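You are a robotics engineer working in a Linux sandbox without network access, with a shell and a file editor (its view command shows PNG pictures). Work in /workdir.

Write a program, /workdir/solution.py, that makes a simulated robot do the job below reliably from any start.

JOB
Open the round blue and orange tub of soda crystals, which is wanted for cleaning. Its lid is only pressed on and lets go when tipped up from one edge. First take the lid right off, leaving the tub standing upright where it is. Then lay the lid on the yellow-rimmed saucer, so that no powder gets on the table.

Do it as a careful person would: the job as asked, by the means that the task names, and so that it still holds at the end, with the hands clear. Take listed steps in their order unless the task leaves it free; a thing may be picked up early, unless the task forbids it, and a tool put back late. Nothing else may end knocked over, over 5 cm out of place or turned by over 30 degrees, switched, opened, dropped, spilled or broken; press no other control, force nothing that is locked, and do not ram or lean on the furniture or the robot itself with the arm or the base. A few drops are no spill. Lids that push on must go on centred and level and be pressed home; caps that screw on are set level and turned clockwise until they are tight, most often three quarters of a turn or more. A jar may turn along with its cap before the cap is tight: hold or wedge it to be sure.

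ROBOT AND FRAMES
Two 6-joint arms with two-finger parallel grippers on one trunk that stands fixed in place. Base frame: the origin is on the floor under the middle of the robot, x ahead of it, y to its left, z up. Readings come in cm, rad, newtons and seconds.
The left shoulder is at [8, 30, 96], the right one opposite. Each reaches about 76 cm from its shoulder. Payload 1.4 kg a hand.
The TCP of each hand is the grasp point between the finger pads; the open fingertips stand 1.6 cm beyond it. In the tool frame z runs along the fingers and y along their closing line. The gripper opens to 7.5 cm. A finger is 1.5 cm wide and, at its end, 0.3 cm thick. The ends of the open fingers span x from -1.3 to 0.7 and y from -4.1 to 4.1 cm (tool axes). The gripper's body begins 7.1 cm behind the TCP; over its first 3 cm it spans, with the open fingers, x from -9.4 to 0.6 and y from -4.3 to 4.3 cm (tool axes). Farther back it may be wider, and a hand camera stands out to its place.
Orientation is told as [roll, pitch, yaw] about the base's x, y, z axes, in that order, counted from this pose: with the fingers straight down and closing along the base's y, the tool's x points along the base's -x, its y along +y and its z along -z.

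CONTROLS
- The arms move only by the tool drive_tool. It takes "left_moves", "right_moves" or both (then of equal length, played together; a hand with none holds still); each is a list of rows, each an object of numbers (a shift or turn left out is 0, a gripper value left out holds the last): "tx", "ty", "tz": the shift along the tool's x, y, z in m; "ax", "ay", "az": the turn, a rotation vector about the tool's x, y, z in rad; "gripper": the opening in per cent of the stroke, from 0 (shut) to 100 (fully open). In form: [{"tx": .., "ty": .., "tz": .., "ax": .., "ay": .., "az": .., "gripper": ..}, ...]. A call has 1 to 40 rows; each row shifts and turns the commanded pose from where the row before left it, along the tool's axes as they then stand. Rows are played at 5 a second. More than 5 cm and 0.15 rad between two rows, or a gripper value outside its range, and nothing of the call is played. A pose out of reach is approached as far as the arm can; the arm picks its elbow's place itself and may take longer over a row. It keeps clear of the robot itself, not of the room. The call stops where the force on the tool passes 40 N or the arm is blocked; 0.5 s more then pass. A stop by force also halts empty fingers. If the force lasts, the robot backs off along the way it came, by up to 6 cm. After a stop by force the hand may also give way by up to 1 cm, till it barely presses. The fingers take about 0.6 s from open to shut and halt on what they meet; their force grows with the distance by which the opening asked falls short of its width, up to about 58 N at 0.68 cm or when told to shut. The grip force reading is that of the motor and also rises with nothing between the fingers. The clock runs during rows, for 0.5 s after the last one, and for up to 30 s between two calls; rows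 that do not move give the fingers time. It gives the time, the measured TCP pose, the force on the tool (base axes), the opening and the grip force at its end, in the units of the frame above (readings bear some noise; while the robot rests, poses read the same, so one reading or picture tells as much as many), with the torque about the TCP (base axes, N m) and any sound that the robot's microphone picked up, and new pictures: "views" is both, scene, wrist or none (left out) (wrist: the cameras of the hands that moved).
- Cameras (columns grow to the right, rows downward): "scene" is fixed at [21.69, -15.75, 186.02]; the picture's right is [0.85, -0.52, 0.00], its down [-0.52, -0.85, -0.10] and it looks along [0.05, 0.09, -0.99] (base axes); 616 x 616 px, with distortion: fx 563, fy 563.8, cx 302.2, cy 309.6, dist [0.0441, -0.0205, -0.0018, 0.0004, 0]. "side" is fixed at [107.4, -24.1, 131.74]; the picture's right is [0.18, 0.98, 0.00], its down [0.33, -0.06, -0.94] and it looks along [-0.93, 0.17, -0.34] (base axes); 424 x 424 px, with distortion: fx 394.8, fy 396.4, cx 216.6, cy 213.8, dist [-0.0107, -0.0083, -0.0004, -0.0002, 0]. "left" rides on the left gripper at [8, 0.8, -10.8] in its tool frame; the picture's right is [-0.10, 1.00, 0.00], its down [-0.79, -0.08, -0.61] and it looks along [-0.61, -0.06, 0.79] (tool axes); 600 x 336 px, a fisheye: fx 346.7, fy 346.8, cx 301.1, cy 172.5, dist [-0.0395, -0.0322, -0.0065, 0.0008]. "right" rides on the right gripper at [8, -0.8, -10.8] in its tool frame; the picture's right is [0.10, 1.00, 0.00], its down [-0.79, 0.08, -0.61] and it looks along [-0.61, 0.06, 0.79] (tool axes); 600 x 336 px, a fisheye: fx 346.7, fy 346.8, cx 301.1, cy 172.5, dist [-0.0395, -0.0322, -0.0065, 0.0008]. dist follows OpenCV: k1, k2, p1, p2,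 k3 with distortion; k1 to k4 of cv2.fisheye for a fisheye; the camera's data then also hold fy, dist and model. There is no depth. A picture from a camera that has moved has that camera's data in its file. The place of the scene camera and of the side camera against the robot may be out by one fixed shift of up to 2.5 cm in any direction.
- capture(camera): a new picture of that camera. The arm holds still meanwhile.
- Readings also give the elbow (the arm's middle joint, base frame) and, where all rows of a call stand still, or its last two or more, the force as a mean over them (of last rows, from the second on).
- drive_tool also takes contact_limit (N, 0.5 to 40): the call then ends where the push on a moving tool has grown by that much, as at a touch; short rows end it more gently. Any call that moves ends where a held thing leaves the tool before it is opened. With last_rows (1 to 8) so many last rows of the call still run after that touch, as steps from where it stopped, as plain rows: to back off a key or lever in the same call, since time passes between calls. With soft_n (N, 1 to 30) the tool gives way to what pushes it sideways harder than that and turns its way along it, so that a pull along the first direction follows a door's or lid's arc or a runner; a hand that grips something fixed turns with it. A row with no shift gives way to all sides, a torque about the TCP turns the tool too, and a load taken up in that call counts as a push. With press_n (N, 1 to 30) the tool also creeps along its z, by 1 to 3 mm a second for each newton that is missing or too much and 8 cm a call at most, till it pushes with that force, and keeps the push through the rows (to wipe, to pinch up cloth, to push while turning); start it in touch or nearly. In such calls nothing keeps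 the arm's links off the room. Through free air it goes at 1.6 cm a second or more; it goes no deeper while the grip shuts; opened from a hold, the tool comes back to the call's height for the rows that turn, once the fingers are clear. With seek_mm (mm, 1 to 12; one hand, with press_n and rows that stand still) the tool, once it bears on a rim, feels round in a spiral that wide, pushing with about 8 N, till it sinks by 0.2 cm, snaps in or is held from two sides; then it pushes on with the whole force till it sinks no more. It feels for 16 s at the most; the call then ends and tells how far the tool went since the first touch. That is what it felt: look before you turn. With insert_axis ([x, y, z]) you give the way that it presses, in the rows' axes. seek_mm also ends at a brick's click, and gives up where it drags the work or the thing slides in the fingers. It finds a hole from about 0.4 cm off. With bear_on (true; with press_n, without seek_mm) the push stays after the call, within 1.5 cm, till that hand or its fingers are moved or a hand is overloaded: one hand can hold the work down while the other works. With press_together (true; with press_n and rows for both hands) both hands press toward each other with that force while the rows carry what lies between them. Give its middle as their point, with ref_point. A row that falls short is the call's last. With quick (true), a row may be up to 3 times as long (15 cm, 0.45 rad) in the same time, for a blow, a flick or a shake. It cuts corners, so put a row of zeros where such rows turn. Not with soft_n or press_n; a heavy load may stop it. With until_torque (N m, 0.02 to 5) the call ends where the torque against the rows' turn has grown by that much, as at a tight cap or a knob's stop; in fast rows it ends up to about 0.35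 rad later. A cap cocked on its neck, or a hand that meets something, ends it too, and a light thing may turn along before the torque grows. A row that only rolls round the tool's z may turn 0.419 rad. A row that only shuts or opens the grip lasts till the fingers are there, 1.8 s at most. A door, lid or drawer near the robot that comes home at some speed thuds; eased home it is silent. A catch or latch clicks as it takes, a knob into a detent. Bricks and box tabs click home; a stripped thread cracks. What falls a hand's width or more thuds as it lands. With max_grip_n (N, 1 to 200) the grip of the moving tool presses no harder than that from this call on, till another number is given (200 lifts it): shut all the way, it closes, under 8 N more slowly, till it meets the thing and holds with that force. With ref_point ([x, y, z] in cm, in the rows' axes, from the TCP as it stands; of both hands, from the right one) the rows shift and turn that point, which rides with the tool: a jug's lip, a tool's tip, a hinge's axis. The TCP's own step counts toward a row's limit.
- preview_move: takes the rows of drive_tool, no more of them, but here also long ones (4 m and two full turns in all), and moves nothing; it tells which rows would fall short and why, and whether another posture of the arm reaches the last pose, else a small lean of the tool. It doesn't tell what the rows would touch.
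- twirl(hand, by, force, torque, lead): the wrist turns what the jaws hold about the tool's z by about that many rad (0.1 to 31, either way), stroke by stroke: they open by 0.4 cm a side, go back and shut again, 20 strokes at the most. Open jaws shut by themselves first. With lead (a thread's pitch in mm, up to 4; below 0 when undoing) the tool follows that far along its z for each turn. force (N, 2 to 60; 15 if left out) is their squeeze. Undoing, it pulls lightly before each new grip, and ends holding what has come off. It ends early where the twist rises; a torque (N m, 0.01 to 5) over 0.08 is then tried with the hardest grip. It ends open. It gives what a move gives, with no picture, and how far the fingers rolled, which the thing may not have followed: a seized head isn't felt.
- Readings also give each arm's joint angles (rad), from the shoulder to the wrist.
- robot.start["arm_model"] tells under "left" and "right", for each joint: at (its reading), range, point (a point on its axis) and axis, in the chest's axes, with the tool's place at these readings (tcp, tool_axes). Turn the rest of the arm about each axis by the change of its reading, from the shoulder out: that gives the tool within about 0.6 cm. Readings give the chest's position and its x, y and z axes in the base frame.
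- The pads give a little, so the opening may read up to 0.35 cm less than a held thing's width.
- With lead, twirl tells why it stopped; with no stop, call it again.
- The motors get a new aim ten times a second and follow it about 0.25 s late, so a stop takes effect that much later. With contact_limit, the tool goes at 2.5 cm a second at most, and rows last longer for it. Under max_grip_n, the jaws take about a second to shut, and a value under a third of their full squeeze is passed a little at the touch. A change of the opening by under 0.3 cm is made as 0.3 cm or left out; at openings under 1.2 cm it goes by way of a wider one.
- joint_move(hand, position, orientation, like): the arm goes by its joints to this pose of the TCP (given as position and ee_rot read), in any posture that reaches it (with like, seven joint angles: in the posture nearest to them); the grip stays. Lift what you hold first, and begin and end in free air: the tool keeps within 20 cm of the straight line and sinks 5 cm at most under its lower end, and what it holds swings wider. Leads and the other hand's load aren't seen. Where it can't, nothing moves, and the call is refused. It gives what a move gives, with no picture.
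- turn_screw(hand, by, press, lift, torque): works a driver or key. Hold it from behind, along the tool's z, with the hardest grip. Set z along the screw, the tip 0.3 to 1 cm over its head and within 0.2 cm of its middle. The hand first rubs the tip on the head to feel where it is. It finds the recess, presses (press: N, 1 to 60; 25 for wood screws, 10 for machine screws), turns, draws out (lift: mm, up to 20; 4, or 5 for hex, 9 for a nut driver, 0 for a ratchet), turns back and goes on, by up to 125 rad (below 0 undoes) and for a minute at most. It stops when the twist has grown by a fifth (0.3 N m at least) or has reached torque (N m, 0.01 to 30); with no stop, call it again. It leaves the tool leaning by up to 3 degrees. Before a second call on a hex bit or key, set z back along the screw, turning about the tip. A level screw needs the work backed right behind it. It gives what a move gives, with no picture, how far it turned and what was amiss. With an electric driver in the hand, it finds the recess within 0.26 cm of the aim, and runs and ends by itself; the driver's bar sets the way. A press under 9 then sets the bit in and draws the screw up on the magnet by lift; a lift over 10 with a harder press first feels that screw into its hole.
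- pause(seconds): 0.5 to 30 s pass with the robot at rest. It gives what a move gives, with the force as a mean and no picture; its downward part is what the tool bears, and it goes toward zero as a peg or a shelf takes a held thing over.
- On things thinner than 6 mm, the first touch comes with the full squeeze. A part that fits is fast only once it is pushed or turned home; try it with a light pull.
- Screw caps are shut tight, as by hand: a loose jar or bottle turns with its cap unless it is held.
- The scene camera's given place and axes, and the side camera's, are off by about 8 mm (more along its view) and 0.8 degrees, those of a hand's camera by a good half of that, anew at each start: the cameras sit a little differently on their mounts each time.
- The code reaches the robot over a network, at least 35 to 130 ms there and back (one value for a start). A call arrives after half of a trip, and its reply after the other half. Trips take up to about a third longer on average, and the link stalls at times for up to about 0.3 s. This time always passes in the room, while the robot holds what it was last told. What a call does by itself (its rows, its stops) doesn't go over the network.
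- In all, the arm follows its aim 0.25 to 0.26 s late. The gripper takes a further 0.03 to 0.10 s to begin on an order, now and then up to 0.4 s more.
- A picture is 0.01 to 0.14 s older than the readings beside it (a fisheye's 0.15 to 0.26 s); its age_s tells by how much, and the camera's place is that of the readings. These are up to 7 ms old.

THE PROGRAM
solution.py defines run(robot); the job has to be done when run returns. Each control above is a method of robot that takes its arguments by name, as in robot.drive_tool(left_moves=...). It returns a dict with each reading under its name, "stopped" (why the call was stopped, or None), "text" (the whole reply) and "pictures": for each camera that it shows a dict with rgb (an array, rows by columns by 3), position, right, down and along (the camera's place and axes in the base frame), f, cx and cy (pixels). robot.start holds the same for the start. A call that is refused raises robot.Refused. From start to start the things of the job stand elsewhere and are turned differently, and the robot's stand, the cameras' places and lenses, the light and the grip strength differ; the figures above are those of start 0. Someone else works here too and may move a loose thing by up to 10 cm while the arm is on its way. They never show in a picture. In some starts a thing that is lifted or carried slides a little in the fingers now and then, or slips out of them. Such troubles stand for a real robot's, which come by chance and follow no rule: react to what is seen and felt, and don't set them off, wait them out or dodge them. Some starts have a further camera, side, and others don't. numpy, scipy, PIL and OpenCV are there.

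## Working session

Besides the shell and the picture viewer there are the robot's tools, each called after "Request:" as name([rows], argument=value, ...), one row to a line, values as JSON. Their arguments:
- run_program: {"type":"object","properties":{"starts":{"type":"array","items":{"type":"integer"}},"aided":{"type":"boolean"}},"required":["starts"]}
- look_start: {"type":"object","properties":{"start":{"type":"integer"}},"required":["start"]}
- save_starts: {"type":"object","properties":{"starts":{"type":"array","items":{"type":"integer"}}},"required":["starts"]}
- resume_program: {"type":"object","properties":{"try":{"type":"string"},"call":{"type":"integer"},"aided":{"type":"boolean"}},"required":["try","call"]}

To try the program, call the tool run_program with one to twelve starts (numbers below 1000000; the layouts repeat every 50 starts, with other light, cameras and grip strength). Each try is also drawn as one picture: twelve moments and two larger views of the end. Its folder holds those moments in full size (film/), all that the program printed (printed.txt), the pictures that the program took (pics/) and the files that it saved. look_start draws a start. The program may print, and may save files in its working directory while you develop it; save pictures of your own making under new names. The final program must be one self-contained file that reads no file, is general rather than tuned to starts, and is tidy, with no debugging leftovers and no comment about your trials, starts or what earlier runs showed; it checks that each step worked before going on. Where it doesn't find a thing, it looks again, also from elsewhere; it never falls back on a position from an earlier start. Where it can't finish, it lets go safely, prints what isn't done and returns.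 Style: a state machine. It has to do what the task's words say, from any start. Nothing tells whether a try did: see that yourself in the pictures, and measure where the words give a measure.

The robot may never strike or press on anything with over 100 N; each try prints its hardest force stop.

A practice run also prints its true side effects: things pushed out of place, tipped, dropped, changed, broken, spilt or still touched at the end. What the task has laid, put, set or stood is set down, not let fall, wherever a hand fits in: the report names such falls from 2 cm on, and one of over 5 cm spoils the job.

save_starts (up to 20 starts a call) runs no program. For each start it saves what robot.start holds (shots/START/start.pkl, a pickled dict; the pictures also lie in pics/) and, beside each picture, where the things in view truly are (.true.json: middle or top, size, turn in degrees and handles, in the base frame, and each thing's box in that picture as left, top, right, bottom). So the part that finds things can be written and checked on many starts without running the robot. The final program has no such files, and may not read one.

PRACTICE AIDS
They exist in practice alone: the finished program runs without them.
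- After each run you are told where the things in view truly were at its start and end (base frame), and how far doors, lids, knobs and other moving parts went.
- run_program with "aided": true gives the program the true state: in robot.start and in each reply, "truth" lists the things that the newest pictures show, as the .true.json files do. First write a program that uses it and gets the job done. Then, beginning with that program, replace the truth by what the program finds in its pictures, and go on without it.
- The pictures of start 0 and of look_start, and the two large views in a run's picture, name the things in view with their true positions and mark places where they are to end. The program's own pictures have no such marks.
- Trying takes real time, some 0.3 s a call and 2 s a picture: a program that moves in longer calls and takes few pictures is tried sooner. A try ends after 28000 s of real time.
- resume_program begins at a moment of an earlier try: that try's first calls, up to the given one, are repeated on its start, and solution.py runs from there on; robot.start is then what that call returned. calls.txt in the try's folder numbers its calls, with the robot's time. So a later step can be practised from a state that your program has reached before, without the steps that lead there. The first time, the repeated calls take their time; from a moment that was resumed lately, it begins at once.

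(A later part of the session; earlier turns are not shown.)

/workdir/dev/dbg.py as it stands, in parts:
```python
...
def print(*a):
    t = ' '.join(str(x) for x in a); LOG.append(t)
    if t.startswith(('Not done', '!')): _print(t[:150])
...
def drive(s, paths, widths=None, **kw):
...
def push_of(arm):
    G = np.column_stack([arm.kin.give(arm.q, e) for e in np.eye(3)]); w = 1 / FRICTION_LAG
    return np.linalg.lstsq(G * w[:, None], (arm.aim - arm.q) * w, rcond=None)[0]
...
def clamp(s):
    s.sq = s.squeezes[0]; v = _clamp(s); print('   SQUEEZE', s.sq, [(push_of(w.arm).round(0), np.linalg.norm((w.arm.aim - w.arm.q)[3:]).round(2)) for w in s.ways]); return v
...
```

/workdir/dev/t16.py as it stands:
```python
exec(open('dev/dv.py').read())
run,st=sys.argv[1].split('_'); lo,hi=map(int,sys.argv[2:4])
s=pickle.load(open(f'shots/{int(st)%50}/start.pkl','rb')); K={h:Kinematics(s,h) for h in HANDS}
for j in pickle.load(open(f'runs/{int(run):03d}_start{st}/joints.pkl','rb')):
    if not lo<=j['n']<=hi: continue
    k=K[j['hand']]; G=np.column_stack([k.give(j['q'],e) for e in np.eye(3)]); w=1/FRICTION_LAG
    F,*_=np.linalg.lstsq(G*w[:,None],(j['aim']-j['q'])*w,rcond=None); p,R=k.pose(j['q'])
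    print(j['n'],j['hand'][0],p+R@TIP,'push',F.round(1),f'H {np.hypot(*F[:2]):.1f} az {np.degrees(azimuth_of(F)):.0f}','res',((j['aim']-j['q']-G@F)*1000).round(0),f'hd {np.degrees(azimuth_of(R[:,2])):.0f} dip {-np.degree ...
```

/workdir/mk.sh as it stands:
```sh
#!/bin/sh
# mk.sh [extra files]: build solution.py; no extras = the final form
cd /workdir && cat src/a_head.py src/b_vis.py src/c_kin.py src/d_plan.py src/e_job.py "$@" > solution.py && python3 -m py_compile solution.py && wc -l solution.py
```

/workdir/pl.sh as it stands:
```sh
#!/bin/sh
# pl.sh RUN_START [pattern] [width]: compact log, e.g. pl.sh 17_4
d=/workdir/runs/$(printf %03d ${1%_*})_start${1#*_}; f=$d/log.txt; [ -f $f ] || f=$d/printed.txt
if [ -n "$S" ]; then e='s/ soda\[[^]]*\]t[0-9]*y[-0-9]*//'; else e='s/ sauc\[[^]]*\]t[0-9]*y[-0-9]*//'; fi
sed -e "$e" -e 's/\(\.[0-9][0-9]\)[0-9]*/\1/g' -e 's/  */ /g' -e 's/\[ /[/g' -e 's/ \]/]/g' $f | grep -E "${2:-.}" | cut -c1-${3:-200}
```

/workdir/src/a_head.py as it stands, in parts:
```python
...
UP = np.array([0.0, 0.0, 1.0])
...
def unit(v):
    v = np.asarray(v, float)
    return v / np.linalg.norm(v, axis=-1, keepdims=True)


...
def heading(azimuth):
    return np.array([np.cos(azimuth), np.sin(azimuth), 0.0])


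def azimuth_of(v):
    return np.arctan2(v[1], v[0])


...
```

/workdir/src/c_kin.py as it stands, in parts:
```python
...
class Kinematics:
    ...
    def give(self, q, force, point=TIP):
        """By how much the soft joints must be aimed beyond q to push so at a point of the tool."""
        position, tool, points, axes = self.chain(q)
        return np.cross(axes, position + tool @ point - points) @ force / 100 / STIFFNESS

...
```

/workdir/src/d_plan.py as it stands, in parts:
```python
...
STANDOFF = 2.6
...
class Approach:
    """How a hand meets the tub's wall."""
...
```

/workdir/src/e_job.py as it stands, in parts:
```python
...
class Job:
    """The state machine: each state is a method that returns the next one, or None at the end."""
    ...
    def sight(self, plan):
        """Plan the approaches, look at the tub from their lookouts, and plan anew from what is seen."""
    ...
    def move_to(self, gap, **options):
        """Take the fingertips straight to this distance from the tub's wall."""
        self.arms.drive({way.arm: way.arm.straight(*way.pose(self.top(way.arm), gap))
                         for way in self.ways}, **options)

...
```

```bash
cd /workdir; ./pl.sh 23_0 . 210 | grep -v ' cap ' | head -130
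```

```text
soda[42.8,-0.7,94.0]t0y-33 lid[42.8,-0.7,99.2]t0y-33
survey
 #1 t3 | l [29.41 29.95 106.02] e[0.18 0.05 -0.2] w7.49 F[2 0 2] m0.01 | r [22.94 -45.73 106.19] e[0.28 -0.21 -0.03] w7.49 F[3 -2 2] m0.01 soda[42.8,-0.7,94.0]t0y-33 lid[42.8,-0.7,99.2]t0y-33
 discs [(array([38.8, 17.2]), 6.88, 1.43, 6), (array([44. , 0.8]), 6.38, 1.41, 41)]
sight_tub
 PLAN [42.34 -0.48 101.78] [39.2 18.13 92.58] left in -95 hd -75 dip -1 s0.96 off[0. 0. 0.] | right in 85 hd 85 dip 36 s0.00 off[0. 0. 0.] [np.float64(1.6), np.float64(0.0)]
 #3 t10 | l [41.84 10.36 111.73] e[0.28 0.18 0.44] w7.49 F[2 -1 2] m0.17 | r [41.13 -12.89 104.28] e[-0.17 -0.45 0.01] w7.49 F[-4 0 -3] m0.38 soda[42.8,-0.7,94.0]t0y-33 lid[42.8,-0.7,99.2]t0y-33
 fit tub [41.9 -1.73 100.36] d[-0.33 -0.76 -0.33] n[1.97 1.39] 263 0.99
 locate [42.29 -1.46 100.08]
 fit tub [43.17 0.54 100.06] d[0.34 -1.85 0.8] n[-7.14 0.29] 238 0.97
 locate [42.64 0.56 99.91]
 PLAN [42.34 -0.48 101.78] [39.2 18.13 92.58] left in -95 hd -65 dip 3 s0.96 off[-0.05 -0.98 -1.7] | right in 85 hd 85 dip 36 s0.00 off[0.3 1.04 -1.88] [np.float64(1.9), np.float64(0.0)]
 #6 t16 | l [39.89 8.92 109.75] e[0.24 -0.01 0.16] w1.33 F[5 0 1] m0.44 | r [41.53 -11.54 102.8] e[-0.07 -0.15 0.39] w7.49 F[0 -1 1] m0.45 soda[42.8,-0.7,94.0]t0y-33 lid[42.8,-0.7,99.2]t0y-33
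 fit tub [42.13 -1.74 100.91] d[0.17 -0.21 -0.23] n[1.62 2.43] 239 0.98
 locate [42.39 -1.36 100.53]
 fit tub [43.1 0.5 100.36] d[-0.01 0.29 -0.24] n[-7.21 0.36] 154 0.94
 locate [42.78 0.51 100.26]
 #9 t20 | l [43.67 6.84 97.56] e[-0.11 0.13 -0.07] w1.33 F[-2 1 2] m0.26 | r [42.12 -6.25 96.41] e[0.03 -0.11 0.68] w7.49 F[0 -2 1] m0.50 soda[42.8,-0.7,94.0]t0y-33 lid[42.8,-0.7,99.2]t0y-33
clamp
 fit tub [42.34 -1.41 101.14] d[-0.14 -0.19 0.23] n[1.63 2.23] 122 0.87
 locate [42.24 -1.55 100.77]
 #11 t21 | l [43.35 5.91 97.75] e[-0.13 0.16 -0.57] w1.33 F[1 1 -3] m0.28 soda[42.8,-0.7,94.0]t0y-33 lid[42.8,-0.7,99.2]t0y-33
 fit tub [42.4 0.75 100.78] d[0.11 0.21 0.51] n[-7.2 -0.15] 131 0.92
 locate [42.95 0.76 100.69]
 #13 t22 | r [42.4 -5.19 96.86] e[-0.31 -0.21 0.21] w7.49 F[-3 -1 -1] m0.51 soda[42.8,-0.7,94.0]t0y-33 lid[42.8,-0.7,99.2]t0y-33
 fit tub [42.5 0.69 100.84] d[0.03 -0.06 0.09] n[-7.27 -0.53] 103 0.90
 locate [43. 0.73 100.74]
 #15 t24 | r [42.65 -5.29 96.93] e[0.05 0.02 -0.31] w7.49 F[3 2 0] m0.50 soda[42.8,-0.7,94.0]t0y-33 lid[42.8,-0.7,99.2]t0y-33
 #16 t25 | l [43.38 4.83 97.85] e[-0.08 -0.01 0.04] w1.33 F[-1 2 -2] m0.27 | r [42.55 -4.44 97.07] e[-0.3 -0.28 0.31] w7.49 F[-2 -1 -1] m0.51 soda[42.8,-0.7,94.0]t0y-33 lid[42.8,-0.7,99.2]t0y-33
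 #17 t26 | r [42.49 -4.31 96.5] e[-0.14 -0.17 0.08] w7.49 F[-1 -1 -1] m0.51 soda[42.8,-0.7,94.0]t0y-33 lid[42.8,-0.7,99.2]t0y-33
 #18 t27 | r [42.56 -4.51 96.83] e[-0.1 -0.09 -0.54] w7.49 F[3 2 0] m0.51 soda[42.8,-0.7,94.0]t0y-33 lid[42.8,-0.7,99.2]t0y-33
 #19 t28 | l [43.56 4.48 97.85] e[0.2 0.64 0.12] w1.33 F[-2 4 2] m0.28 | r [42.76 -3.77 96.72] e[-0.13 -0.6 0.02] w7.49 F[-5 -4 0] m0.52 soda[42.9,-0.7,94.0]t0y-34 lid[42.9,-0.7,99.2]t0y-34
 #20 t29 | l [43.5 4.33 97.87] e[1.15 1.75 -0.04] w1.33 F[0 7 0] m0.28 | r [42.73 -3.64 96.55] e[0.44 -1.45 0.14] w7.49 F[-6 -8 1] m0.53 soda[43.0,-0.8,94.0]t0y-34 lid[43.0,-0.8,99.2]t0y-34
 #21 t30 | l [43.47 4.21 97.86] e[2.17 2.83 -0.22] w1.33 F[-1 12 2] m0.27 | r [42.72 -3.53 96.49] e[1.03 -2.33 0.33] w7.49 F[-3 -11 3] m0.53 soda[43.0,-0.8,94.0]t0y-34 lid[43.0,-0.8,99.2]t0y-34
 #22 t32 | l [43.42 4.12 97.93] e[3.21 3.88 -0.32] w1.33 F[0 16 0] m0.27 | r [42.68 -3.4 96.46] e[1.63 -3.17 0.53] w7.49 F[1 -13 7] m0.53 soda[43.0,-0.8,94.0]t0y-34 lid[43.0,-0.8,99.2]t0y-34
 #23 t32 | l [43.37 3.96 97.93] e[4.32 4.8 -0.47] w1.33 F[0 19 2] m0.27 | r [42.66 -3.3 96.51] e[2.26 -4.01 0.81] w7.49 F[-1 -17 7] m0.53 soda[43.0,-0.8,94.0]t0y-34 lid[43.0,-0.8,99.2]t0y-34
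 SQUEEZE 18.0 [(array([-3., -18., -1.]), np.float64(0.17)), (array([2., 18., -7.]), np.float64(0.11))]
pry
 #24 t34 | l [43.48 4.02 98.35] e[4.42 4.86 -0.47] w2.09 F[2 19 -1] m0.28 soda[43.0,-0.8,94.0]t0y-34 lid[43.0,-0.8,99.2]t0y-34
 fit tub [41.99 -1.98 101.33] d[-0.32 -0.53 0.31] n[1.81 2.85] 130 0.89
 fit body [41.99 -1.93 101.35] d[-0.01 0.05 0.02] n[1.75 3.06] 84 0.88
 lid_gap -0.04
 #26 t35 | l [43.46 4. 98.08] e[4.41 4.83 -1.03] w2.66 F[3 18 -2] m0.30 soda[43.0,-0.8,94.0]t0y-34 lid[43.0,-0.8,99.2]t0y-34
 fit tub [42. -1.96 101.35] d[-0.32 -0.53 0.32] n[1.6 2.89] 131 0.90
 fit body [42.01 -1.92 101.36] d[0.01 0.04 0.01] n[1.62 3.13] 83 0.88
 lid_gap -2.22e-16
 #28 t36 | l [43.39 3.98 97.77] e[4.35 4.81 -1.62] w3.24 F[3 16 -4] m0.36 soda[43.0,-0.8,94.0]t0y-35 lid[43.0,-0.8,99.2]t0y-35
 fit tub [42.07 -1.93 101.37] d[-0.26 -0.51 0.35] n[1.6 2.82] 128 0.90
 fit body [42.08 -1.86 101.39] d[0.01 0.07 0.02] n[1.66 3.2] 81 0.85
 lid_gap -0.04
 #30 t38 | l [43.32 4. 97.57] e[4.29 4.82 -2.12] w3.85 F[3 16 -5] m0.37 soda[43.1,-0.8,94.0]t0y-35 lid[43.0,-0.8,99.2]t0y-35
 fit tub [42.08 -1.93 101.4] d[-0.26 -0.52 0.38] n[1.41 2.63] 128 0.87
 fit body [42.09 -1.89 101.41] d[0.01 0.04 0.01] n[1.39 2.86] 78 0.82
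 lid_gap -2.22e-16
 #32 t39 | l [43.22 4. 97.32] e[4.21 4.82 -2.66] w4.46 F[3 16 -6] m0.39 soda[43.1,-0.8,94.0]t0y-35 lid[43.1,-0.8,99.2]t0y-35
 fit tub [42.17 -1.9 101.43] d[-0.17 -0.49 0.41] n[1.29 2.58] 128 0.86
 fit body [42.17 -1.84 101.44] d[0. 0.06 0.02] n[1.25 2.87] 78 0.82
 lid_gap -0.04
 #34 t41 | l [43.06 3.92 96.59] e[3.98 4.77 -1.74] w1.22 F[-1 17 3] m0.33 soda[43.1,-0.8,94.0]t0y-35 lid[43.1,-0.8,99.2]t0y-35
 POPPED False 18.0
unclamp
 #35 t43 | l [43.39 4.44 96.56] e[0.02 0.59 -1.13] w1.26 F[-2 0 -1] m0.32 | r [42.95 -3.78 96.33] e[0.04 -0.59 -0.34] w7.49 F[-1 -1 -1] m0.54 soda[43.1,-0.8,94.0]t0y-35 lid[43.1,-0.8,99.2]t0y-35
 #36 t44 | l [43.47 7.28 98.04] e[0.12 0.01 -0.3] w1.26 F[2 -2 -5] m0.27 | r [42.26 -6.49 96.79] e[0.16 0.16 -0.3] w7.49 F[1 1 -2] m0.49 soda[43.1,-0.8,94.0]t0y-35 lid[43.1,-0.8,99.2]t0y-35
clamp
 fit tub [42.79 -1.38 101.15] d[0.46 0.06 -0.] n[1.38 2.15] 134 0.88
 locate [42.72 -1.49 100.8]
 #38 t46 | l [43.78 5.96 97.77] e[-0.18 0.13 0.24] w1.26 F[-2 2 1] m0.28 soda[43.1,-0.8,94.0]t0y-35 lid[43.1,-0.8,99.2]t0y-35
 fit tub [42.92 0.49 100.87] d[0.43 -0.2 0.01] n[-7.25 0.07] 136 0.93
 locate [43.43 0.49 100.77]
 #40 t47 | r [42.83 -5.31 97.01] e[-0.31 0.02 0.34] w7.49 F[-4 -2 -1] m0.51 soda[43.1,-0.8,94.0]t0y-35 lid[43.1,-0.8,99.2]t0y-35
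 #41 t48 | l [43.79 4.98 97.68] e[-0.18 0.06 0.15] w1.26 F[-3 1 0] m0.29 | r [42.84 -4.43 96.79] e[-0.39 -0. 0.18] w7.49 F[-3 -2 -1] m0.52 soda[43.1,-0.8,94.0]t0y-35 lid[43.1,-0.8,99.2]t0y-35
 #42 t49 | l [43.78 5.06 97.86] e[-0.09 -0.06 -0.62] w1.26 F[1 -1 -3] m0.29 soda[43.1,-0.8,94.0]t0y-35 lid[43.1,-0.8,99.2]t0y-35
 #43 t51 | l [43.91 4.44 98.06] e[0.04 0.53 0.04] w1.26 F[-3 3 0] m0.28 | r [43.11 -3.87 96.78] e[-0.32 -0.48 0.06] w7.49 F[-3 -4 0] m0.53 soda[43.3,-0.8,94.0]t0y-36 lid[43.3,-0.8,99.2]t0y-36
 #44 t52 | l [43.85 4.27 98.1] e[1.19 1.86 -0.1] w1.22 F[0 8 -2] m0.28 | r [43.09 -3.67 96.72] e[0.36 -1.49 0.33] w7.49 F[-2 -7 3] m0.53 soda[43.3,-0.8,94.0]t0y-36 lid[43.3,-0.8,99.2]t0y-36
 #45 t53 | l [43.8 4.13 98.13] e[2.41 3.15 -0.25] w1.22 F[-1 13 0] m0.27 | r [43.06 -3.54 96.66] e[1.08 -2.56 0.57] w7.49 F[-6 -12 2] m0.53 soda[43.3,-0.8,94.0]t0y-37 lid[43.3,-0.8,99.2]t0y-37
 #46 t54 | l [43.68 3.95 98.15] e[3.62 4.3 -0.41] w1.22 F[2 17 3] m0.28 | r [43.04 -3.38 96.65] e[1.81 -3.56 0.85] w7.49 F[-4 -18 6] m0.53 soda[43.3,-0.8,94.0]t0y-37 lid[43.3,-0.8,99.2]t0y-37
 #47 t55 | l [43.64 3.85 98.19] e[4.94 5.44 -0.55] w1.22 F[-2 22 0] m0.28 | r [43.04 -3.28 96.6] e[2.61 -4.59 1.09] w7.52 F[-3 -20 10] m0.53 soda[43.3,-0.8,94.0]t0y-37 lid[43.3,-0.8,99.2]t0y-37
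 SQUEEZE 21.38 [(array([-3., -21., 0.]), np.float64(0.19)), (array([2., 21., -8.]), np.float64(0.12))]
pry
 #48 t56 | l [43.71 3.9 98.38] e[5.02 5.49 -0.78] w2.12 F[1 22 -2] m0.27 soda[43.3,-0.8,94.0]t0y-37 lid[43.3,-0.8,99.2]t0y-37
 fit tub [42.26 -2.05 101.35] d[-0.52 -0.66 0.33] n[1.69 3.06] 138 0.93
 fit body [42.28 -2.01 101.37] d[0.02 0.04 0.01] n[1.74 3.27] 85 0.89
 lid_gap -0.04
 #50 t57 | l [43.71 3.88 98.11] e[5.01 5.46 -1.33] w2.70 F[1 20 -1] m0.32 soda[43.4,-0.8,94.0]t0y-37 lid[43.4,-0.8,99.2]t0y-37
 fit tub [42.33 -2.04 101.35] d[-0.46 -0.66 0.33] n[1.66 2.93] 129 0.89
 fit body [42.33 -1.99 101.37] d[0. 0.05 0.02] n[1.65 3.22] 81 0.86
 lid_gap -0.04
 #52 t58 | l [43.67 3.88 97.87] e[4.98 5.46 -1.87] w3.28 F[1 19 -4] m0.33 soda[43.4,-0.8,94.0]t0y-37 lid[43.4,-0.8,99.2]t0y-37
 fit tub [42.37 -2.04 101.38] d[-0.43 -0.67 0.36] n[1.51 2.87] 130 0.89
 fit body [42.37 -1.99 101.4] d[-0. 0.05 0.02] n[1.47 3.16] 82 0.86
 lid_gap -0.04
 #54 t60 | l [43.56 3.88 97.62] e[4.88 5.46 -2.4] w3.89 F[1 20 -4] m0.37 soda[43.4,-0.8,94.0]t0y-37 lid[43.4,-0.8,99.2]t0y-37
 fit tub [42.46 -2.04 101.42] d[-0.34 -0.68 0.4] n[1.52 2.9] 130 0.86
 fit body [42.45 -1.99 101.44] d[-0. 0.05 0.02] n[1.42 3.11] 79 0.83
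 lid_gap -0.04
 #56 t61 | l [43.49 3.89 97.39] e[4.82 5.46 -2.93] w4.46 F[2 18 -5] m0.38 soda[43.5,-0.8,94.0]t0y-37 lid[43.5,-0.8,99.2]t0y-37
 fit tub [42.51 -2. 101.43] d[-0.29 -0.65 0.41] n[1.28 2.9] 134 0.86
 fit body [42.53 -1.94 101.45] d[0.02 0.06 0.02] n[1.34 3.2] 78 0.81
 lid_gap -0.04
 #58 t63 | l [43.15 3.66 95.82] e[4.42 5.27 -2.82] w1.30 F[-2 22 3] m0.34 soda[43.6,-0.9,94.0]t0y-38 lid[43.6,-0.9,99.2]t0y-38
 POPPED False 21.38
unclamp
 #59 t65 | l [43.66 4.32 96.05] e[-0.22 0.41 -1.9] w1.30 F[-2 1 0] m0.32 | r [43.46 -3.92 96.53] e[0.02 -0.52 -0.17] w7.49 F[1 -1 1] m0.54 soda[43.7,-1.0,94.0]t0y-38 lid[43.7,-1.0,99.2]t0y-38
 #60 t67 | l [43.95 7.23 98.22] e[0.16 -0.09 -0.17] w1.26 F[3 -1 -2] m0.28 | r [42.74 -6.81 96.72] e[0.18 0.11 -0.28] w7.49 F[4 1 1] m0.50 soda[43.7,-1.0,94.0]t0y-38 lid[43.7,-1.0,99.2]t0y-38
Not done: the lid does not let go
recover
 #61 t68 | l [42.78 10.05 98.27] e[0.24 -0.02 -0.31] w1.26 F[3 -1 -2] m0.28 | r [42.21 -9.69 96.59] e[0.24 0.25 -0.32] w7.49 F[3 0 1] m0.47 soda[43.7,-1.0,94.0]t0y-38 lid[43.7,-1.0,99.2]t0y-38
survey
 #62 t74 | l [29.11 29.66 106.19] e[-0.13 -0.24 -0.04] w1.26 F[-2 -1 -3] m0.01 | r [22.86 -45.53 106.48] e[0.18 -0.01 0.26] w7.49 F[2 0 2] m0.01 soda[43.7,-1.0,94.0]t0y-38 lid[43.7,-1.0,99.2]t0y-38
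 discs [(array([45. , 0.5]), 6.38, 1.44, 39), (array([38.8, 17.2]), 6.88, 1.43, 6)]
sight_tub
 PLAN [43.26 -0.71 101.78] [39.2 18.13 92.58] right in 100 hd 70 dip 3 s-0.96 off[0. 0. -1.01] | left in -80 hd -80 dip 36 s0.00 off[0. 0. -0.98] [np.float64(3.1), np.float64(0.0)]
 #64 t82 | l [41.25 11.41 103.53] e[0.05 0.29 0.24] w7.49 F[-1 0 1] m0.43 | r [41.5 -11.23 110.46] e[-0.06 0.06 0.19] w7.49 F[0 0 1] m0.27 soda[43.7,-1.0,94.0]t0y-38 lid[43.7,-1.0,99.2]t0y-38
 fit tub [44.19 -0.12 101.7] d[0.12 -0.43 0.17] n[-7.67 0.64] 222 0.97
 locate [43.01 -0.03 101.55]
 fit tub [43.91 -1.8 99.64] d[-0.67 1.88 0.24] n[1.17 -0.06] 152 0.93
 locate [43.99 -1.81 99.71]
 PLAN [43.26 -0.71 101.78] [39.2 18.13 92.58] left in -102 hd -72 dip -2 s-0.98 off[0.72 -1.1 -2.07] | right in 68 hd 68 dip 36 s0.00 off[-0.26 0.68 -0.24] [np.float64(1.2), np.float64(0.2)]
 #67 t90 | l [39.26 7.46 109.04] e[0.34 -0.16 -0.17] w1.33 F[2 -2 0] m0.22 | r [38.35 -11.04 103.84] e[-0.07 0.07 -0.21] w7.49 F[-2 -2 -3] m0.60 soda[43.7,-1.0,94.0]t0y-38 lid[43.7,-1.0,99.2]t0y-38
 fit tub [43.72 -1.75 100.63] d[0.72 -0.79 -0.4] n[1.44 2.21] 256 0.96
 locate [43.94 -1.42 100.4]
 fit tub [44.27 0.29 101.38] d[0.05 -0.1 -0.08] n[-7.12 0.69] 153 0.95
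 locate [43.93 0.32 100.8]
 #70 t94 | l [46.19 6.55 97.53] e[-0.2 -0.03 0.14] w1.33 F[-3 1 2] m0.12 | r [41.11 -6.03 96.85] e[-0.16 -0.07 0.48] w7.49 F[0 0 2] m0.65 soda[43.7,-1.0,94.0]t0y-38 lid[43.7,-1.0,99.2]t0y-38
clamp
 fit tub [43.73 -1.66 101.07] d[-0.29 -0.35 0.31] n[1.51 2.47] 98 0.97
 locate [43.64 -1.8 100.64]
 #72 t96 | l [45.88 5.57 97.85] e[0.24 0.24 -0.42] w1.33 F[3 1 -1] m0.11 soda[43.7,-1.0,94.0]t0y-38 lid[43.7,-1.0,99.2]t0y-38
 fit tub [43.6 -1.76 101.14] d[-0.11 -0.09 0.13] n[1.5 2.62] 101 0.97
 locate [43.52 -1.9 100.74]
```

View /workdir/runs/023_start7/film.png

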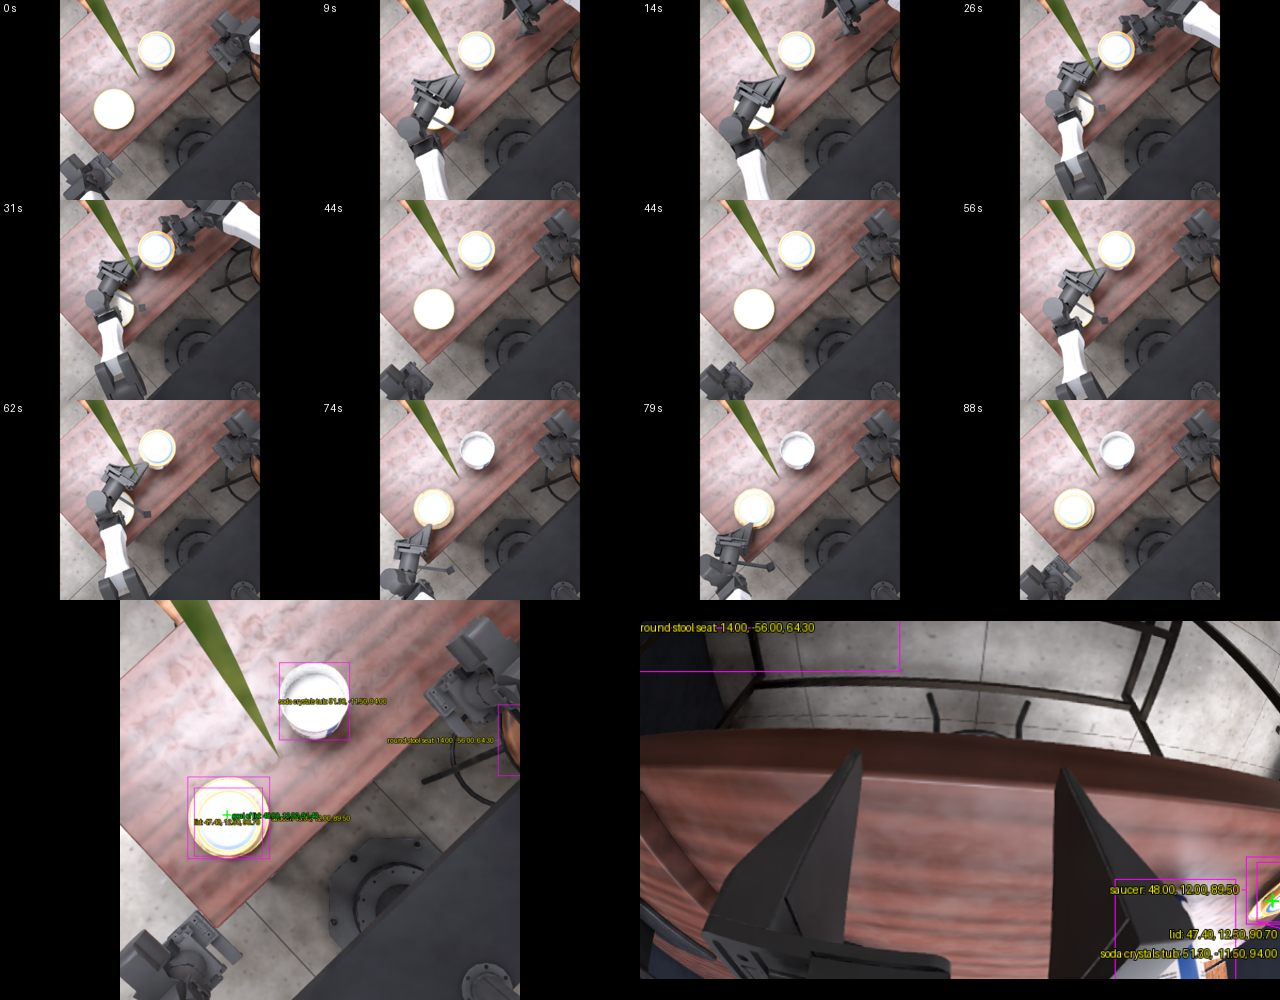

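```bash
cd /workdir; python3 dev/t16.py 23_0 23 35 | grep ' l '; python3 dev/t16.py 23_0 47 59 | grep ' l '; ./pl.sh 23_0 . 190 | grep -v ' cap \|fit ' | sed -n '/#72/,$p' | cut -c1-175
```

```text
23 l [43.34  3.96 97.87] push [ -2.5 -18.   -0.8] H 18.1 az -98 res [ -5.  -5. -13.   8.  -5.  -5.] hd -65 dip 1
24 l [43.45  4.01 98.32] push [ -2.9 -18.   -1.5] H 18.2 az -99 res [ -6. -16. -18.  10.  -6.  -4.] hd -64 dip 1
26 l [43.44  4.02 98.1 ] push [ -3.1 -17.7  -1.2] H 18.0 az -100 res [ -6. -22. -18.   9.  -5.  -2.] hd -64 dip 1
28 l [43.4   4.02 97.78] push [ -4.9 -15.9   0.9] H 16.7 az -107 res [ -4.  -5. -13.   1.  -3.   5.] hd -64 dip 3
30 l [43.34  4.04 97.47] push [ -4.7 -16.1   1.2] H 16.8 az -106 res [ -4. -14. -14.   7.  -4.  -1.] hd -64 dip 3
32 l [43.2   4.   97.26] push [ -4.9 -15.7   1.9] H 16.4 az -107 res [ -4. -17. -15.  13.  -5. -10.] hd -64 dip 4
34 l [43.06  3.88 96.58] push [ -5.9 -14.4   3. ] H 15.6 az -112 res [ -6.  22. -13.   6.  -6.  -6.] hd -65 dip 3
35 l [43.42  4.46 96.52] push [-0.3 -1.7  1.7] H 1.7 az -100 res [-1.  7. -4. -2. -1.  3.] hd -64 dip 3
47 l [43.65  3.88 98.15] push [ -2.7 -20.6   0.1] H 20.8 az -97 res [ -3.  10. -10.   1.  -3.   1.] hd -65 dip 1
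48 l [43.71  3.9  98.34] push [ -2.3 -21.1  -0.9] H 21.3 az -96 res [ -5. -11. -15.  10.  -5.  -7.] hd -65 dip 0
50 l [43.72  3.9  98.08] push [ -4.4 -19.2   0.5] H 19.7 az -103 res [ -5.  -2. -15.   3.  -4.   3.] hd -65 dip 2
52 l [43.68  3.91 97.81] push [ -4.1 -19.4   0.6] H 19.9 az -102 res [ -5. -13. -16.   8.  -5.  -2.] hd -65 dip 2
54 l [43.59  3.86 97.6 ] push [ -6.2 -17.4   2.4] H 18.4 az -110 res [ -6.  -3. -17.  13.  -6. -12.] hd -65 dip 3
56 l [43.52  3.88 97.39] push [ -5.9 -17.6   2.7] H 18.6 az -108 res [ -6. -10. -17.  19.  -7. -18.] hd -65 dip 3
58 l [43.15  3.66 95.8 ] push [ -7.5 -15.2   5. ] H 16.9 az -116 res [ -6.  28. -15.   5.  -6.  -5.] hd -65 dip 4
59 l [43.65  4.34 96.04] push [-0.5 -0.7  2.5] H 0.8 az -124 res [-2.  3. -6. -1. -1.  4.] hd -64 dip 4
 #72 t96 | l [45.88 5.57 97.85] e[0.24 0.24 -0.42] w1.33 F[3 1 -1] m0.11 soda[43.7,-1.0,94.0]t0y-38 lid[43.7,-1.0,99.2]t0y-38
 locate [43.52 -1.9 100.74]
 #74 t97 | l [45.57 5.28 97.86] e[0.16 0.17 -0.46] w1.33 F[2 0 -2] m0.11 soda[43.7,-1.0,94.0]t0y-38 lid[43.7,-1.0,99.2]t0y-38
 locate [43.92 0.44 101.14]
 #76 t98 | r [41.41 -5.22 96.67] e[-0.34 -0.16 -0.05] w7.49 F[-3 -2 0] m0.66 soda[43.7,-1.0,94.0]t0y-38 lid[43.7,-1.0,99.2]t0y-38
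 #77 t99 | r [41.8 -5.02 97.64] e[-0.2 -0.05 -0.64] w7.49 F[0 0 -1] m0.66 soda[43.7,-1.0,94.0]t0y-38 lid[43.7,-1.0,99.2]t0y-38
 #78 t100 | r [41.72 -5.12 97.27] e[-0.02 0.05 0.39] w7.49 F[-1 0 0] m0.66 soda[43.7,-1.0,94.0]t0y-38 lid[43.7,-1.0,99.2]t0y-38
 #79 t101 | l [45.46 4.56 97.89] e[0.14 0.27 -0.52] w1.33 F[1 1 -2] m0.12 | r [41.69 -4.28 97.17] e[-0.34 -0.09 0.14] w7.49 F[-2 -2 0] m0.67 soda[43.7,-1.0,94.0]t0y-38 lid[43.
 #80 t103 | l [45.5 3.85 98.03] e[0.38 0.55 -0.37] w1.33 F[1 3 -2] m0.12 | r [42.28 -3.67 96.95] e[-0.39 -0.57 -0.19] w7.49 F[-3 -5 -2] m0.67 soda[43.7,-1.0,94.0]t0y-38 lid[43
 #81 t104 | l [45.43 3.75 98.05] e[1.25 1.4 -0.3] w1.33 F[0 6 1] m0.12 | r [42.28 -3.51 96.9] e[0.15 -1.39 -0.02] w7.49 F[-4 -5 1] m0.68 soda[43.7,-1.0,94.0]t0y-38 lid[43.7,-1
 #82 t105 | l [45.36 3.61 98.1] e[2.18 2.19 -0.2] w1.33 F[3 11 -3] m0.12 | r [42.27 -3.43 96.85] e[0.72 -2.28 0.13] w7.49 F[-7 -11 2] m0.68 soda[43.7,-1.0,94.0]t0y-38 lid[43.7
 #83 t106 | l [45.27 3.46 98.08] e[3.07 2.93 -0.17] w1.33 F[5 14 -2] m0.12 | r [42.25 -3.3 96.81] e[1.29 -3.11 0.29] w7.49 F[-3 -15 7] m0.68 soda[43.7,-1.0,94.0]t0y-38 lid[43.
 #84 t107 | l [45.22 3.38 98.1] e[4.02 3.69 -0.1] w1.33 F[5 19 0] m0.12 | r [42.23 -3.19 96.82] e[1.87 -3.93 0.48] w7.49 F[-7 -18 7] m0.68 soda[43.7,-1.0,94.0]t0y-38 lid[43.7,
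 SQUEEZE 18.0 [(array([-4., -18., -0.]), np.float64(0.07)), (array([4., 18., -6.]), np.float64(0.13))]
pry
 #85 t108 | l [45.3 3.4 98.44] e[4.09 3.71 -0.17] w2.09 F[6 18 -3] m0.12 soda[43.7,-1.0,94.0]t0y-38 lid[43.7,-1.0,99.2]t0y-38
 lid_gap -2.22e-16
 #87 t110 | l [45.29 3.35 98.6] e[4.1 3.66 -0.3] w2.70 F[8 15 -6] m0.15 soda[43.7,-1.1,94.0]t0y-38 lid[43.7,-1.0,99.5]t3y-39
 lid_gap 0.25
 #89 t111 | l [45.32 3.34 98.84] e[4.12 3.65 -0.37] w3.28 F[8 17 -2] m0.13 soda[43.7,-1.1,94.0]t0y-38 lid[43.7,-1.1,99.6]t5y-38
 lid_gap 0.87
 #91 t112 | l [45.24 3.22 98.1] e[4.02 3.54 -0.09] w1.26 F[5 16 1] m0.16 soda[43.7,-1.0,94.1]t2y-38 lid[43.7,-1.1,99.6]t4y-38
 POPPED True 18.0
unclamp
 #92 t114 | l [45.52 3.71 97.87] e[0.38 0.4 -0.52] w1.30 F[-2 2 1] m0.14 | r [42.27 -3.66 96.21] e[-0.4 -0.54 -0.89] w7.49 F[-2 -2 -1] m0.68 soda[43.7,-1.1,94.0]t0y-38 lid[43.
 #93 t116 | l [45.77 6.55 97.92] e[-0.16 -0.12 0.07] w1.26 F[-6 -1 4] m0.09 | r [41.08 -6.15 97.22] e[0.23 0.24 -0.07] w7.49 F[2 2 0] m0.65 soda[43.6,-1.1,94.0]t0y-38 lid[43.7
survey
 #94 t121 | l [29.43 29.78 106.01] e[0.21 -0.11 -0.21] w1.26 F[1 0 -1] m0.01 | r [23.01 -45.48 106.08] e[0.35 0.03 -0.14] w7.49 F[0 0 -2] m0.01 soda[43.6,-1.1,94.0]t0y-38 lid[
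 discs [(array([38.8, 16.5]), 6.88, 1.44, 6), (array([45.2, 0.5]), 6.38, 1.43, 39)]
sight_lid
 PLAN [43.49 -0.71 101.78] [39.2 17.36 92.58] left in -60 hd -60 dip 2 s-1.00 off[0. 0. -1.04]
 #96 t126 | l [37. 7.69 109.81] e[0.47 0.3 -0.42] w7.49 F[3 0 1] m0.45 soda[43.6,-1.1,94.0]t0y-38 lid[43.7,-1.1,99.3]t0y-38
 locate [43.86 -1.42 100.84]
 PLAN [43.49 -0.71 101.78] [39.2 17.36 92.58] left in -68 hd -68 dip 2 s-1.00 off[0.36 -0.7 -0.95]
 #98 t129 | l [37.8 7.73 110.07] e[-0.19 0.2 -0.27] w2.81 F[-4 0 -1] m0.30 soda[43.6,-1.1,94.0]t0y-38 lid[43.7,-1.1,99.3]t0y-38
 locate [44. -1.34 100.66]
 #100 t132 | l [40.96 6.14 100.24] e[-0.17 0.2 -0.03] w2.81 F[-3 1 1] m0.33 soda[43.6,-1.1,94.0]t0y-38 lid[43.7,-1.1,99.3]t0y-38
pinch
 locate [43.57 -1.61 100.77]
 #102 t133 | l [40.75 5.16 100.27] e[0.11 0.15 -0.37] w2.81 F[2 0 -3] m0.34 soda[43.6,-1.1,94.0]t0y-38 lid[43.7,-1.1,99.3]t0y-38
 locate [43.57 -1.6 100.85]
 #104 t135 | l [40.77 5.22 100.39] e[-0.08 0.05 -0.56] w2.81 F[2 0 -2] m0.34 soda[43.6,-1.1,94.0]t0y-38 lid[43.7,-1.1,99.3]t0y-38
 #105 t136 | l [41.03 4.45 100.3] e[-0.24 0.24 0.16] w2.81 F[-3 0 1] m0.35 soda[43.6,-1.1,94.0]t0y-38 lid[43.7,-1.1,99.3]t0y-38
 #106 t138 | l [41.67 3.2 100.34] e[-0.14 0.3 0.15] w2.77 F[-4 3 3] m0.36 soda[43.8,-1.4,94.0]t0y-38 lid[43.8,-1.4,99.3]t0y-37
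 #107 t140 | l [41.76 3.08 100.43] e[-0.06 0.18 0.23] w0.86 F[-1 2 1] m0.36 soda[43.9,-1.6,94.0]t0y-38 lid[43.9,-1.7,99.5]t3y-37
lift
 #108 t141 | l [41.83 3.14 101.23] e[-0.07 0.1 -0.9] w0.86 F[0 1 -2] m0.40 soda[43.9,-1.7,94.0]t0y-38 lid[44.0,-1.6,100.2]t3y-37
 lid_gap 0.83
 #110 t144 | l [41.66 3.13 105.49] e[0. 0.08 -0.77] w0.86 F[0 0 -3] m0.40 soda[43.9,-1.7,94.0]t0y-38 lid[43.8,-1.7,104.5]t3y-37
carry
 #111 t147 | l [35.97 20.37 105.51] e[-0.01 -0.03 -0.13] w0.86 F[3 1 0] m0.18 soda[43.9,-1.7,94.0]t0y-38 lid[39.5,15.8,105.0]t5y-20
 #112 t148 | l [35.95 20.36 104.48] e[-0.04 0.05 -0.47] w0.86 F[2 2 -2] m0.22 soda[43.9,-1.7,94.0]t0y-38 lid[39.1,15.9,103.2]t8y-20
 locate [39.52 17.1 90.44]
 #114 t150 | l [36.21 21.02 97.29] e[0.07 -0.07 0.19] w0.86 F[0 0 2] m0.22 soda[43.9,-1.7,94.0]t0y-38 lid[39.4,16.4,96.0]t9y-20
 locate [39.65 17.28 90.39]
 #116 t152 | l [36.51 21.26 94.68] e[0.29 0.01 0.11] w0.86 F[0 0 2] m0.22 soda[43.9,-1.7,94.0]t0y-38 lid[39.7,16.6,93.5]t9y-20
 locate [39.84 17.16 90.28]
 #118 t153 | l [36.62 21.14 94.06] e[-0.09 0.06 -0.07] w0.86 F[-2 -1 0] m0.23 soda[43.9,-1.7,94.0]t0y-38 lid[39.8,16.7,92.8]t10y-20
lay
 #119 t155 | l [36.73 21.12 92.98] e[0.38 0.18 0.69] w0.86 F[0 1 4] m0.22 soda[43.9,-1.7,94.0]t0y-38 lid[40.0,16.6,91.8]t9y-20
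 #120 t156 | l [36.59 21.12 92.55] e[0.25 0.18 0.27] w1.66 F[-1 0 1] m0.22 soda[43.9,-1.7,94.0]t0y-38 lid[39.8,16.7,91.4]t6y-20
 #121 t158 | l [36.71 21.08 91.32] e[0.03 0.02 -0.25] w1.66 F[0 0 -2] m0.45 soda[43.9,-1.7,94.0]t0y-38 lid[39.5,17.0,90.9]t3y-19
 #122 t160 | l [34.54 23.5 91.6] e[-0.12 0.01 -0.64] w1.66 F[1 -1 -3] m0.40 soda[43.9,-1.7,94.0]t0y-38 lid[38.7,18.0,90.7]t5y-19
check
 #123 t161 | l [33.11 24.76 101.2] e[-0.12 -0.17 -0.7] w7.49 F[1 -2 -2] m0.38 soda[43.9,-1.7,94.0]t0y-38 lid[38.7,18.0,90.7]t5y-18
 locate [40.02 17.72 91.5]
 locate [41.55 16.32 88.89]
 #126 t165 | l [29.23 30.01 106.01] e[-0.01 0.11 -0.22] w7.49 F[-3 2 -2] m0.02 soda[43.9,-1.7,94.0]t0y-38 lid[38.7,18.0,90.7]t5y-18
! Q18- Q21- Q18+
```

```bash
cd /workdir
cat > dev/x2.py <<'E'

def flat(az, slant, rel, side, sway=0):
    inward = heading(az); y = unit(UP - inward * np.tan(np.radians(3 + rel)) + np.cross(UP, inward) * np.tan(np.radians(sway)) * np.sign(slant))
    z = heading(az + slant); z = unit(z - UP * (z @ y) / y[2])
    return np.column_stack([np.cross(side * y, z), side * y, z])
def sight_tub(s):
    rad = np.radians; g = globals()
    for slant, side, sway in CONF[0 if s.layout.tub[0] < 47 else 1]:
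        g['pry_ways'] = lambda arm, az: [(0 if arm.hand == 'left' else 99, Approach(arm, heading(az), heading(az), flat(az, rad(slant), 3.5, side, sway), 3.0, 2.4))]
        try: s.sight(plan_clamp)
        except Setback as e: print('! none', slant, side); continue
        s.move_to(STANDOFF, widths={w.arm: w.width for w in s.ways}, pace=1.5)
        t = s.ways[0]; arm = t.arm; o = []
        for rel in (3.5, 1.5, 6, 9):
            t.axes = flat(azimuth_of(t.ahead), rad(slant), rel, side, sway)
            try:
                s.move_to(STANDOFF - .3, pace=1.0); s.squeezes = [15.]; s.clamp()
                base = arm.aim.copy(); z0 = arm.tip[2]
                for f in (4, 7, 10, 13):
                    s.arms.drive({arm: [base + arm.kin.give(arm.q, -f * UP)]}, pace=1.0)
                    F = push_of(arm); gv = np.linalg.norm((arm.aim - arm.q)[3:]); print('   give', arm.aim - arm.q, gv)
                    if arm.tip[2] < z0 - 0.7: break
                o.append(f"{rel}:{-F[2] / (F @ t.ahead):.2f}({z0 - arm.tip[2]:.1f},H{F @ t.ahead:.0f},g{gv:.2f})")
                s.arms.drive({a: [aim] for a, aim in s.unloaded.items()}, pace=1.0, rest=0)
            except Setback as e: o.append(f'{rel}:{str(e)[:12]}'); 
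            s.move_to(STANDOFF, pace=1.0)
        print(f'! x{t.ahead @ t.axes[:, 0]:+.2f} sw{sway} ' + ' '.join(o))
Job.sight_tub = sight_tub
CONF = [[(30, 1, 16), (30, -1, 8), (15, 1, 8)], [(30, 1, 0), (20, -1, 0), (0, 1, 0)]]
E
./mk.sh dev/dbg.py dev/x2.py
```

```text
1140 solution.py
```

Request:
run_program(starts=[0,29], aided=true)

```text
start 0: the program ran to its end; ended at 104 s after 80 calls; force stops 0; side effects: none; picture: runs/024_start0/film.png
truly, at the start (base frame, cm): soda crystals tub middle [42.8, -0.7, 94.0], turned -33.0 degrees; lid middle [42.8, -0.7, 99.2], turned -33.0 degrees; saucer middle [39.6, 17.7, 89.5], turned 117.0 degrees; monitor power button middle [40.8, -76.6, 103.6], slid to -0.0 (shut 0.0, open 0.2); round stool seat middle [9.0, -51.0, 64.3], turned to -0.0 degrees (shut -1350.0, open 4050.0); ramekin middle [65.0, -31.8, 90.9], turned -90.0 degrees
truly, at the end (base frame, cm): soda crystals tub middle [43.4, -1.3, 94.0], turned -41.0 degrees; lid middle [43.4, -1.3, 99.2], turned -41.0 degrees; saucer middle [39.6, 17.7, 89.5], turned 117.0 degrees; ramekin middle [65.0, -31.8, 90.9], turned -90.0 degrees
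truly, parts that move: monitor power button slides from 0 (shut) to 2 (open) mm: -0 at the start, -0 to -0 on the way, -0 at the end; round stool seat turns from -1350 (shut) to 4050 (open) degrees: -0 at the start, -0 to -0 on the way, -0 at the end
! x-0.46 sw16 3.5:0.80(1.9,H13,g0.21) 1.5:0.84(2.5,H12,g0.22) 6:0.80(1.5,H15,g0.23) 9:0.90(1.1,H14,g0.26)
! none 30 -1
! none 15 1
!

start 29: the program ran to its end; ended at 214 s after 153 calls; force stops 0; side effects: tub with lid/cap is still touched; picture: runs/024_start29/film.png
truly, at the start (base frame, cm): soda crystals tub middle [57.7, -20.5, 94.0], turned -35.0 degrees; lid middle [57.7, -20.5, 99.2], turned -35.0 degrees; saucer middle [68.7, 8.8, 89.5], turned -167.0 degrees; ramekin middle [70.0, -35.7, 90.9], turned -90.0 degrees; round stool seat middle [14.0, -61.0, 64.3], turned to -0.0 degrees (shut -1350.0, open 4050.0)
truly, at the end (base frame, cm): soda crystals tub middle [57.1, -21.2, 94.0], turned -35.0 degrees; lid middle [57.1, -21.2, 99.2], turned -35.0 degrees; saucer middle [68.7, 8.8, 89.5], turned -167.0 degrees; ramekin middle [70.0, -35.7, 90.9], turned -90.0 degrees
truly, parts that move: round stool seat turns from -1350 (shut) to 4050 (open) degrees: -0 at the start, -0 to -0 on the way, -0 at the end
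! none 30 1
! x+0.33 sw0 3.5:the tub is n 1.5:the tub is n 6:the tub is n 9:the tub is n
! x+0.00 sw0 3.5:stopped in r 1.5:0.65(1.9,H14,g0.15) 6:stopped in r 9:stopped in r
!
```

```bash
cd /workdir; ./pl.sh 24_29 . 330 | grep -v ' cap ' | head -24 | cut -c1-200; ./pl.sh 24_29 'STOP|give' 400 | head -20;  ./pl.sh 24_0 'give' | tail -8
```

```text
soda[57.7,-20.5,94.0]t0y-35 lid[57.7,-20.5,99.2]t0y-35
survey
 #1 t3 | l [41.16 29.67 93.3] e[0.08 -0.05 -0.19] w7.50 F[2 0 0] m0.49 | r [32.34 -30.13 91.66] e[0.01 -0.14 0.04] w7.50 F[4 -1 1] m0.60 soda[57.7,-20.5,94.0]t0y-35 lid[57.7,-20.5,99.2]t0y-35
 discs [(array([58.2, -22.8]), 6.12, 1.31, 96), (array([70. , 8.8]), 6.75, 1.12, 4)]
sight_tub
 PLAN [58.67 -21.56 98.4] [70.02 8.7 89.2] left in -118 hd -88 dip -6 s0.99 off[0. 0. 0.] | right in 63 hd 63 dip 36 s0.00 off[0. 0. 0.] [np.float64(2.1), np.float64(0.0)]
 #3 t11 | l [60.23 -10.74 108.68] e[0.01 0.26 0.78] w7.50 F[-5 2 1] m0.27 | r [52.91 -32.19 101.22] e[-0.22 0.02 0.33] w7.50 F[-6 4 -3] m0.26 soda[57.7,-20.5,94.0]t0y-35 lid[57.7,-20.5,99.2]t0y-35
 fit tub [56.21 -20.85 100.28] d[-0.47 -2.31 -0.65] n[1.41 1.21] 209 0.99
 locate [56.42 -20.67 99.97]
 fit tub [59.15 -14.89 98.5] d[0.37 0.41 -0.29] n[-2.15 4.22] 96 0.57
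 locate [59.07 -14.73 99.55]
 PLAN [58.67 -21.56 98.4] [70.02 8.7 89.2] left in -118 hd -88 dip -6 s0.99 off[-2.26 0.9 1.57] | right in 63 hd 63 dip 36 s0.00 off[0.4 6.84 1.15] [np.float64(2.3), np.float64(0.4)]
 #6 t18 | l [58.11 -10.05 108.77] e[0.14 0.06 -0.68] w2.43 F[6 -2 -2] m0.28 | r [53.41 -25.26 101.79] e[-0.11 0.11 -0.26] w7.50 F[5 -1 2] m0.49 soda[57.7,-20.5,94.0]t0y-35 lid[57.7,-20.5,99.2]t0y-35
 fit tub [56.24 -20.99 100.36] d[-0.4 -0.31 -0.19] n[1.36 1.27] 272 0.99
 locate [56.44 -20.8 100.08]
 fit tub [61.89 -8.38 96.85] d[0.03 -0.76 0.11] n[1.77 5.44] 83 0.44
 locate None
! none 30 1
 PLAN [58.67 -21.56 98.4] [70.02 8.7 89.2] left in -95 hd -75 dip -6 s-0.99 off[-2.23 0.76 1.68] | right in 65 hd 65 dip 36 s0.00 off[0.4 6.84 1.15] [np.float64(0.8), np.float64(1.5)]
 #9 t26 | l [51.75 -10.97 110.35] e[-0.04 0.19 0.74] w7.47 F[0 1 1] m0.29 | r [53.88 -25.61 102.43] e[-0.12 -0.01 0.37] w7.50 F[-2 1 0] m0.43 soda[57.7,-20.5,94.0]t0y-35 lid[57.7,-20.5,99.2]t0y-35
 fit tub [57.04 -20.95 100.45] d[-0.54 0.12 0.09] n[1.14 1.8] 259 0.97
 locate [57.24 -20.64 100.25]
 fit tub [62.46 -10.46 98.9] d[1.16 3.04 -0.84] n[-3.75 2.61] 150 0.53
 locate [62.23 -10.31 99.04]
 give [0.1 0.05 0.01 0.07 -0.04 0.01] 0.08
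 give [0.1 0.08 0.03 0.1 -0.05 0.03] 0.11
 #84 STOP stopped in row 4 (left hand): the arm was blocked (forearm on something outside); the commanded pose is now the measured one []
 give [0.09 0.03 0.01 0.08 -0.03 0.] 0.08
 give [0.09 0.06 0.03 0.12 -0.04 0.02] 0.12
 give [0.09 0.07 0.03 0.14 -0.05 0.03] 0.14
 give [0.11 0.08 0.03 0.08 -0.04 -0.] 0.08
 #127 STOP stopped in row 4 (left hand): the arm was blocked (forearm on something outside); the commanded pose is now the measured one []
 #152 STOP stopped in row 3 (left hand): the arm was blocked (forearm on something outside); the commanded pose is now the measured one []
 give [0.08 0.02 0. 0.07 -0.14 0.02] 0.15
 give [0.08 0.03 0.02 0.11 -0.14 0.03] 0.17
 give [0.08 0.04 0.03 0.16 -0.14 0.03] 0.21
 give [0.08 0.05 0.03 0.18 -0.14 0.04] 0.22
 give [0.08 0.02 0. 0.07 -0.14 0.02] 0.16
 give [0.08 0.03 0.01 0.12 -0.15 0.03] 0.19
 give [0.08 0.05 0.02 0.16 -0.15 0.04] 0.21
 give [0.08 0.05 0.03 0.2 -0.16 0.04] 0.25
```

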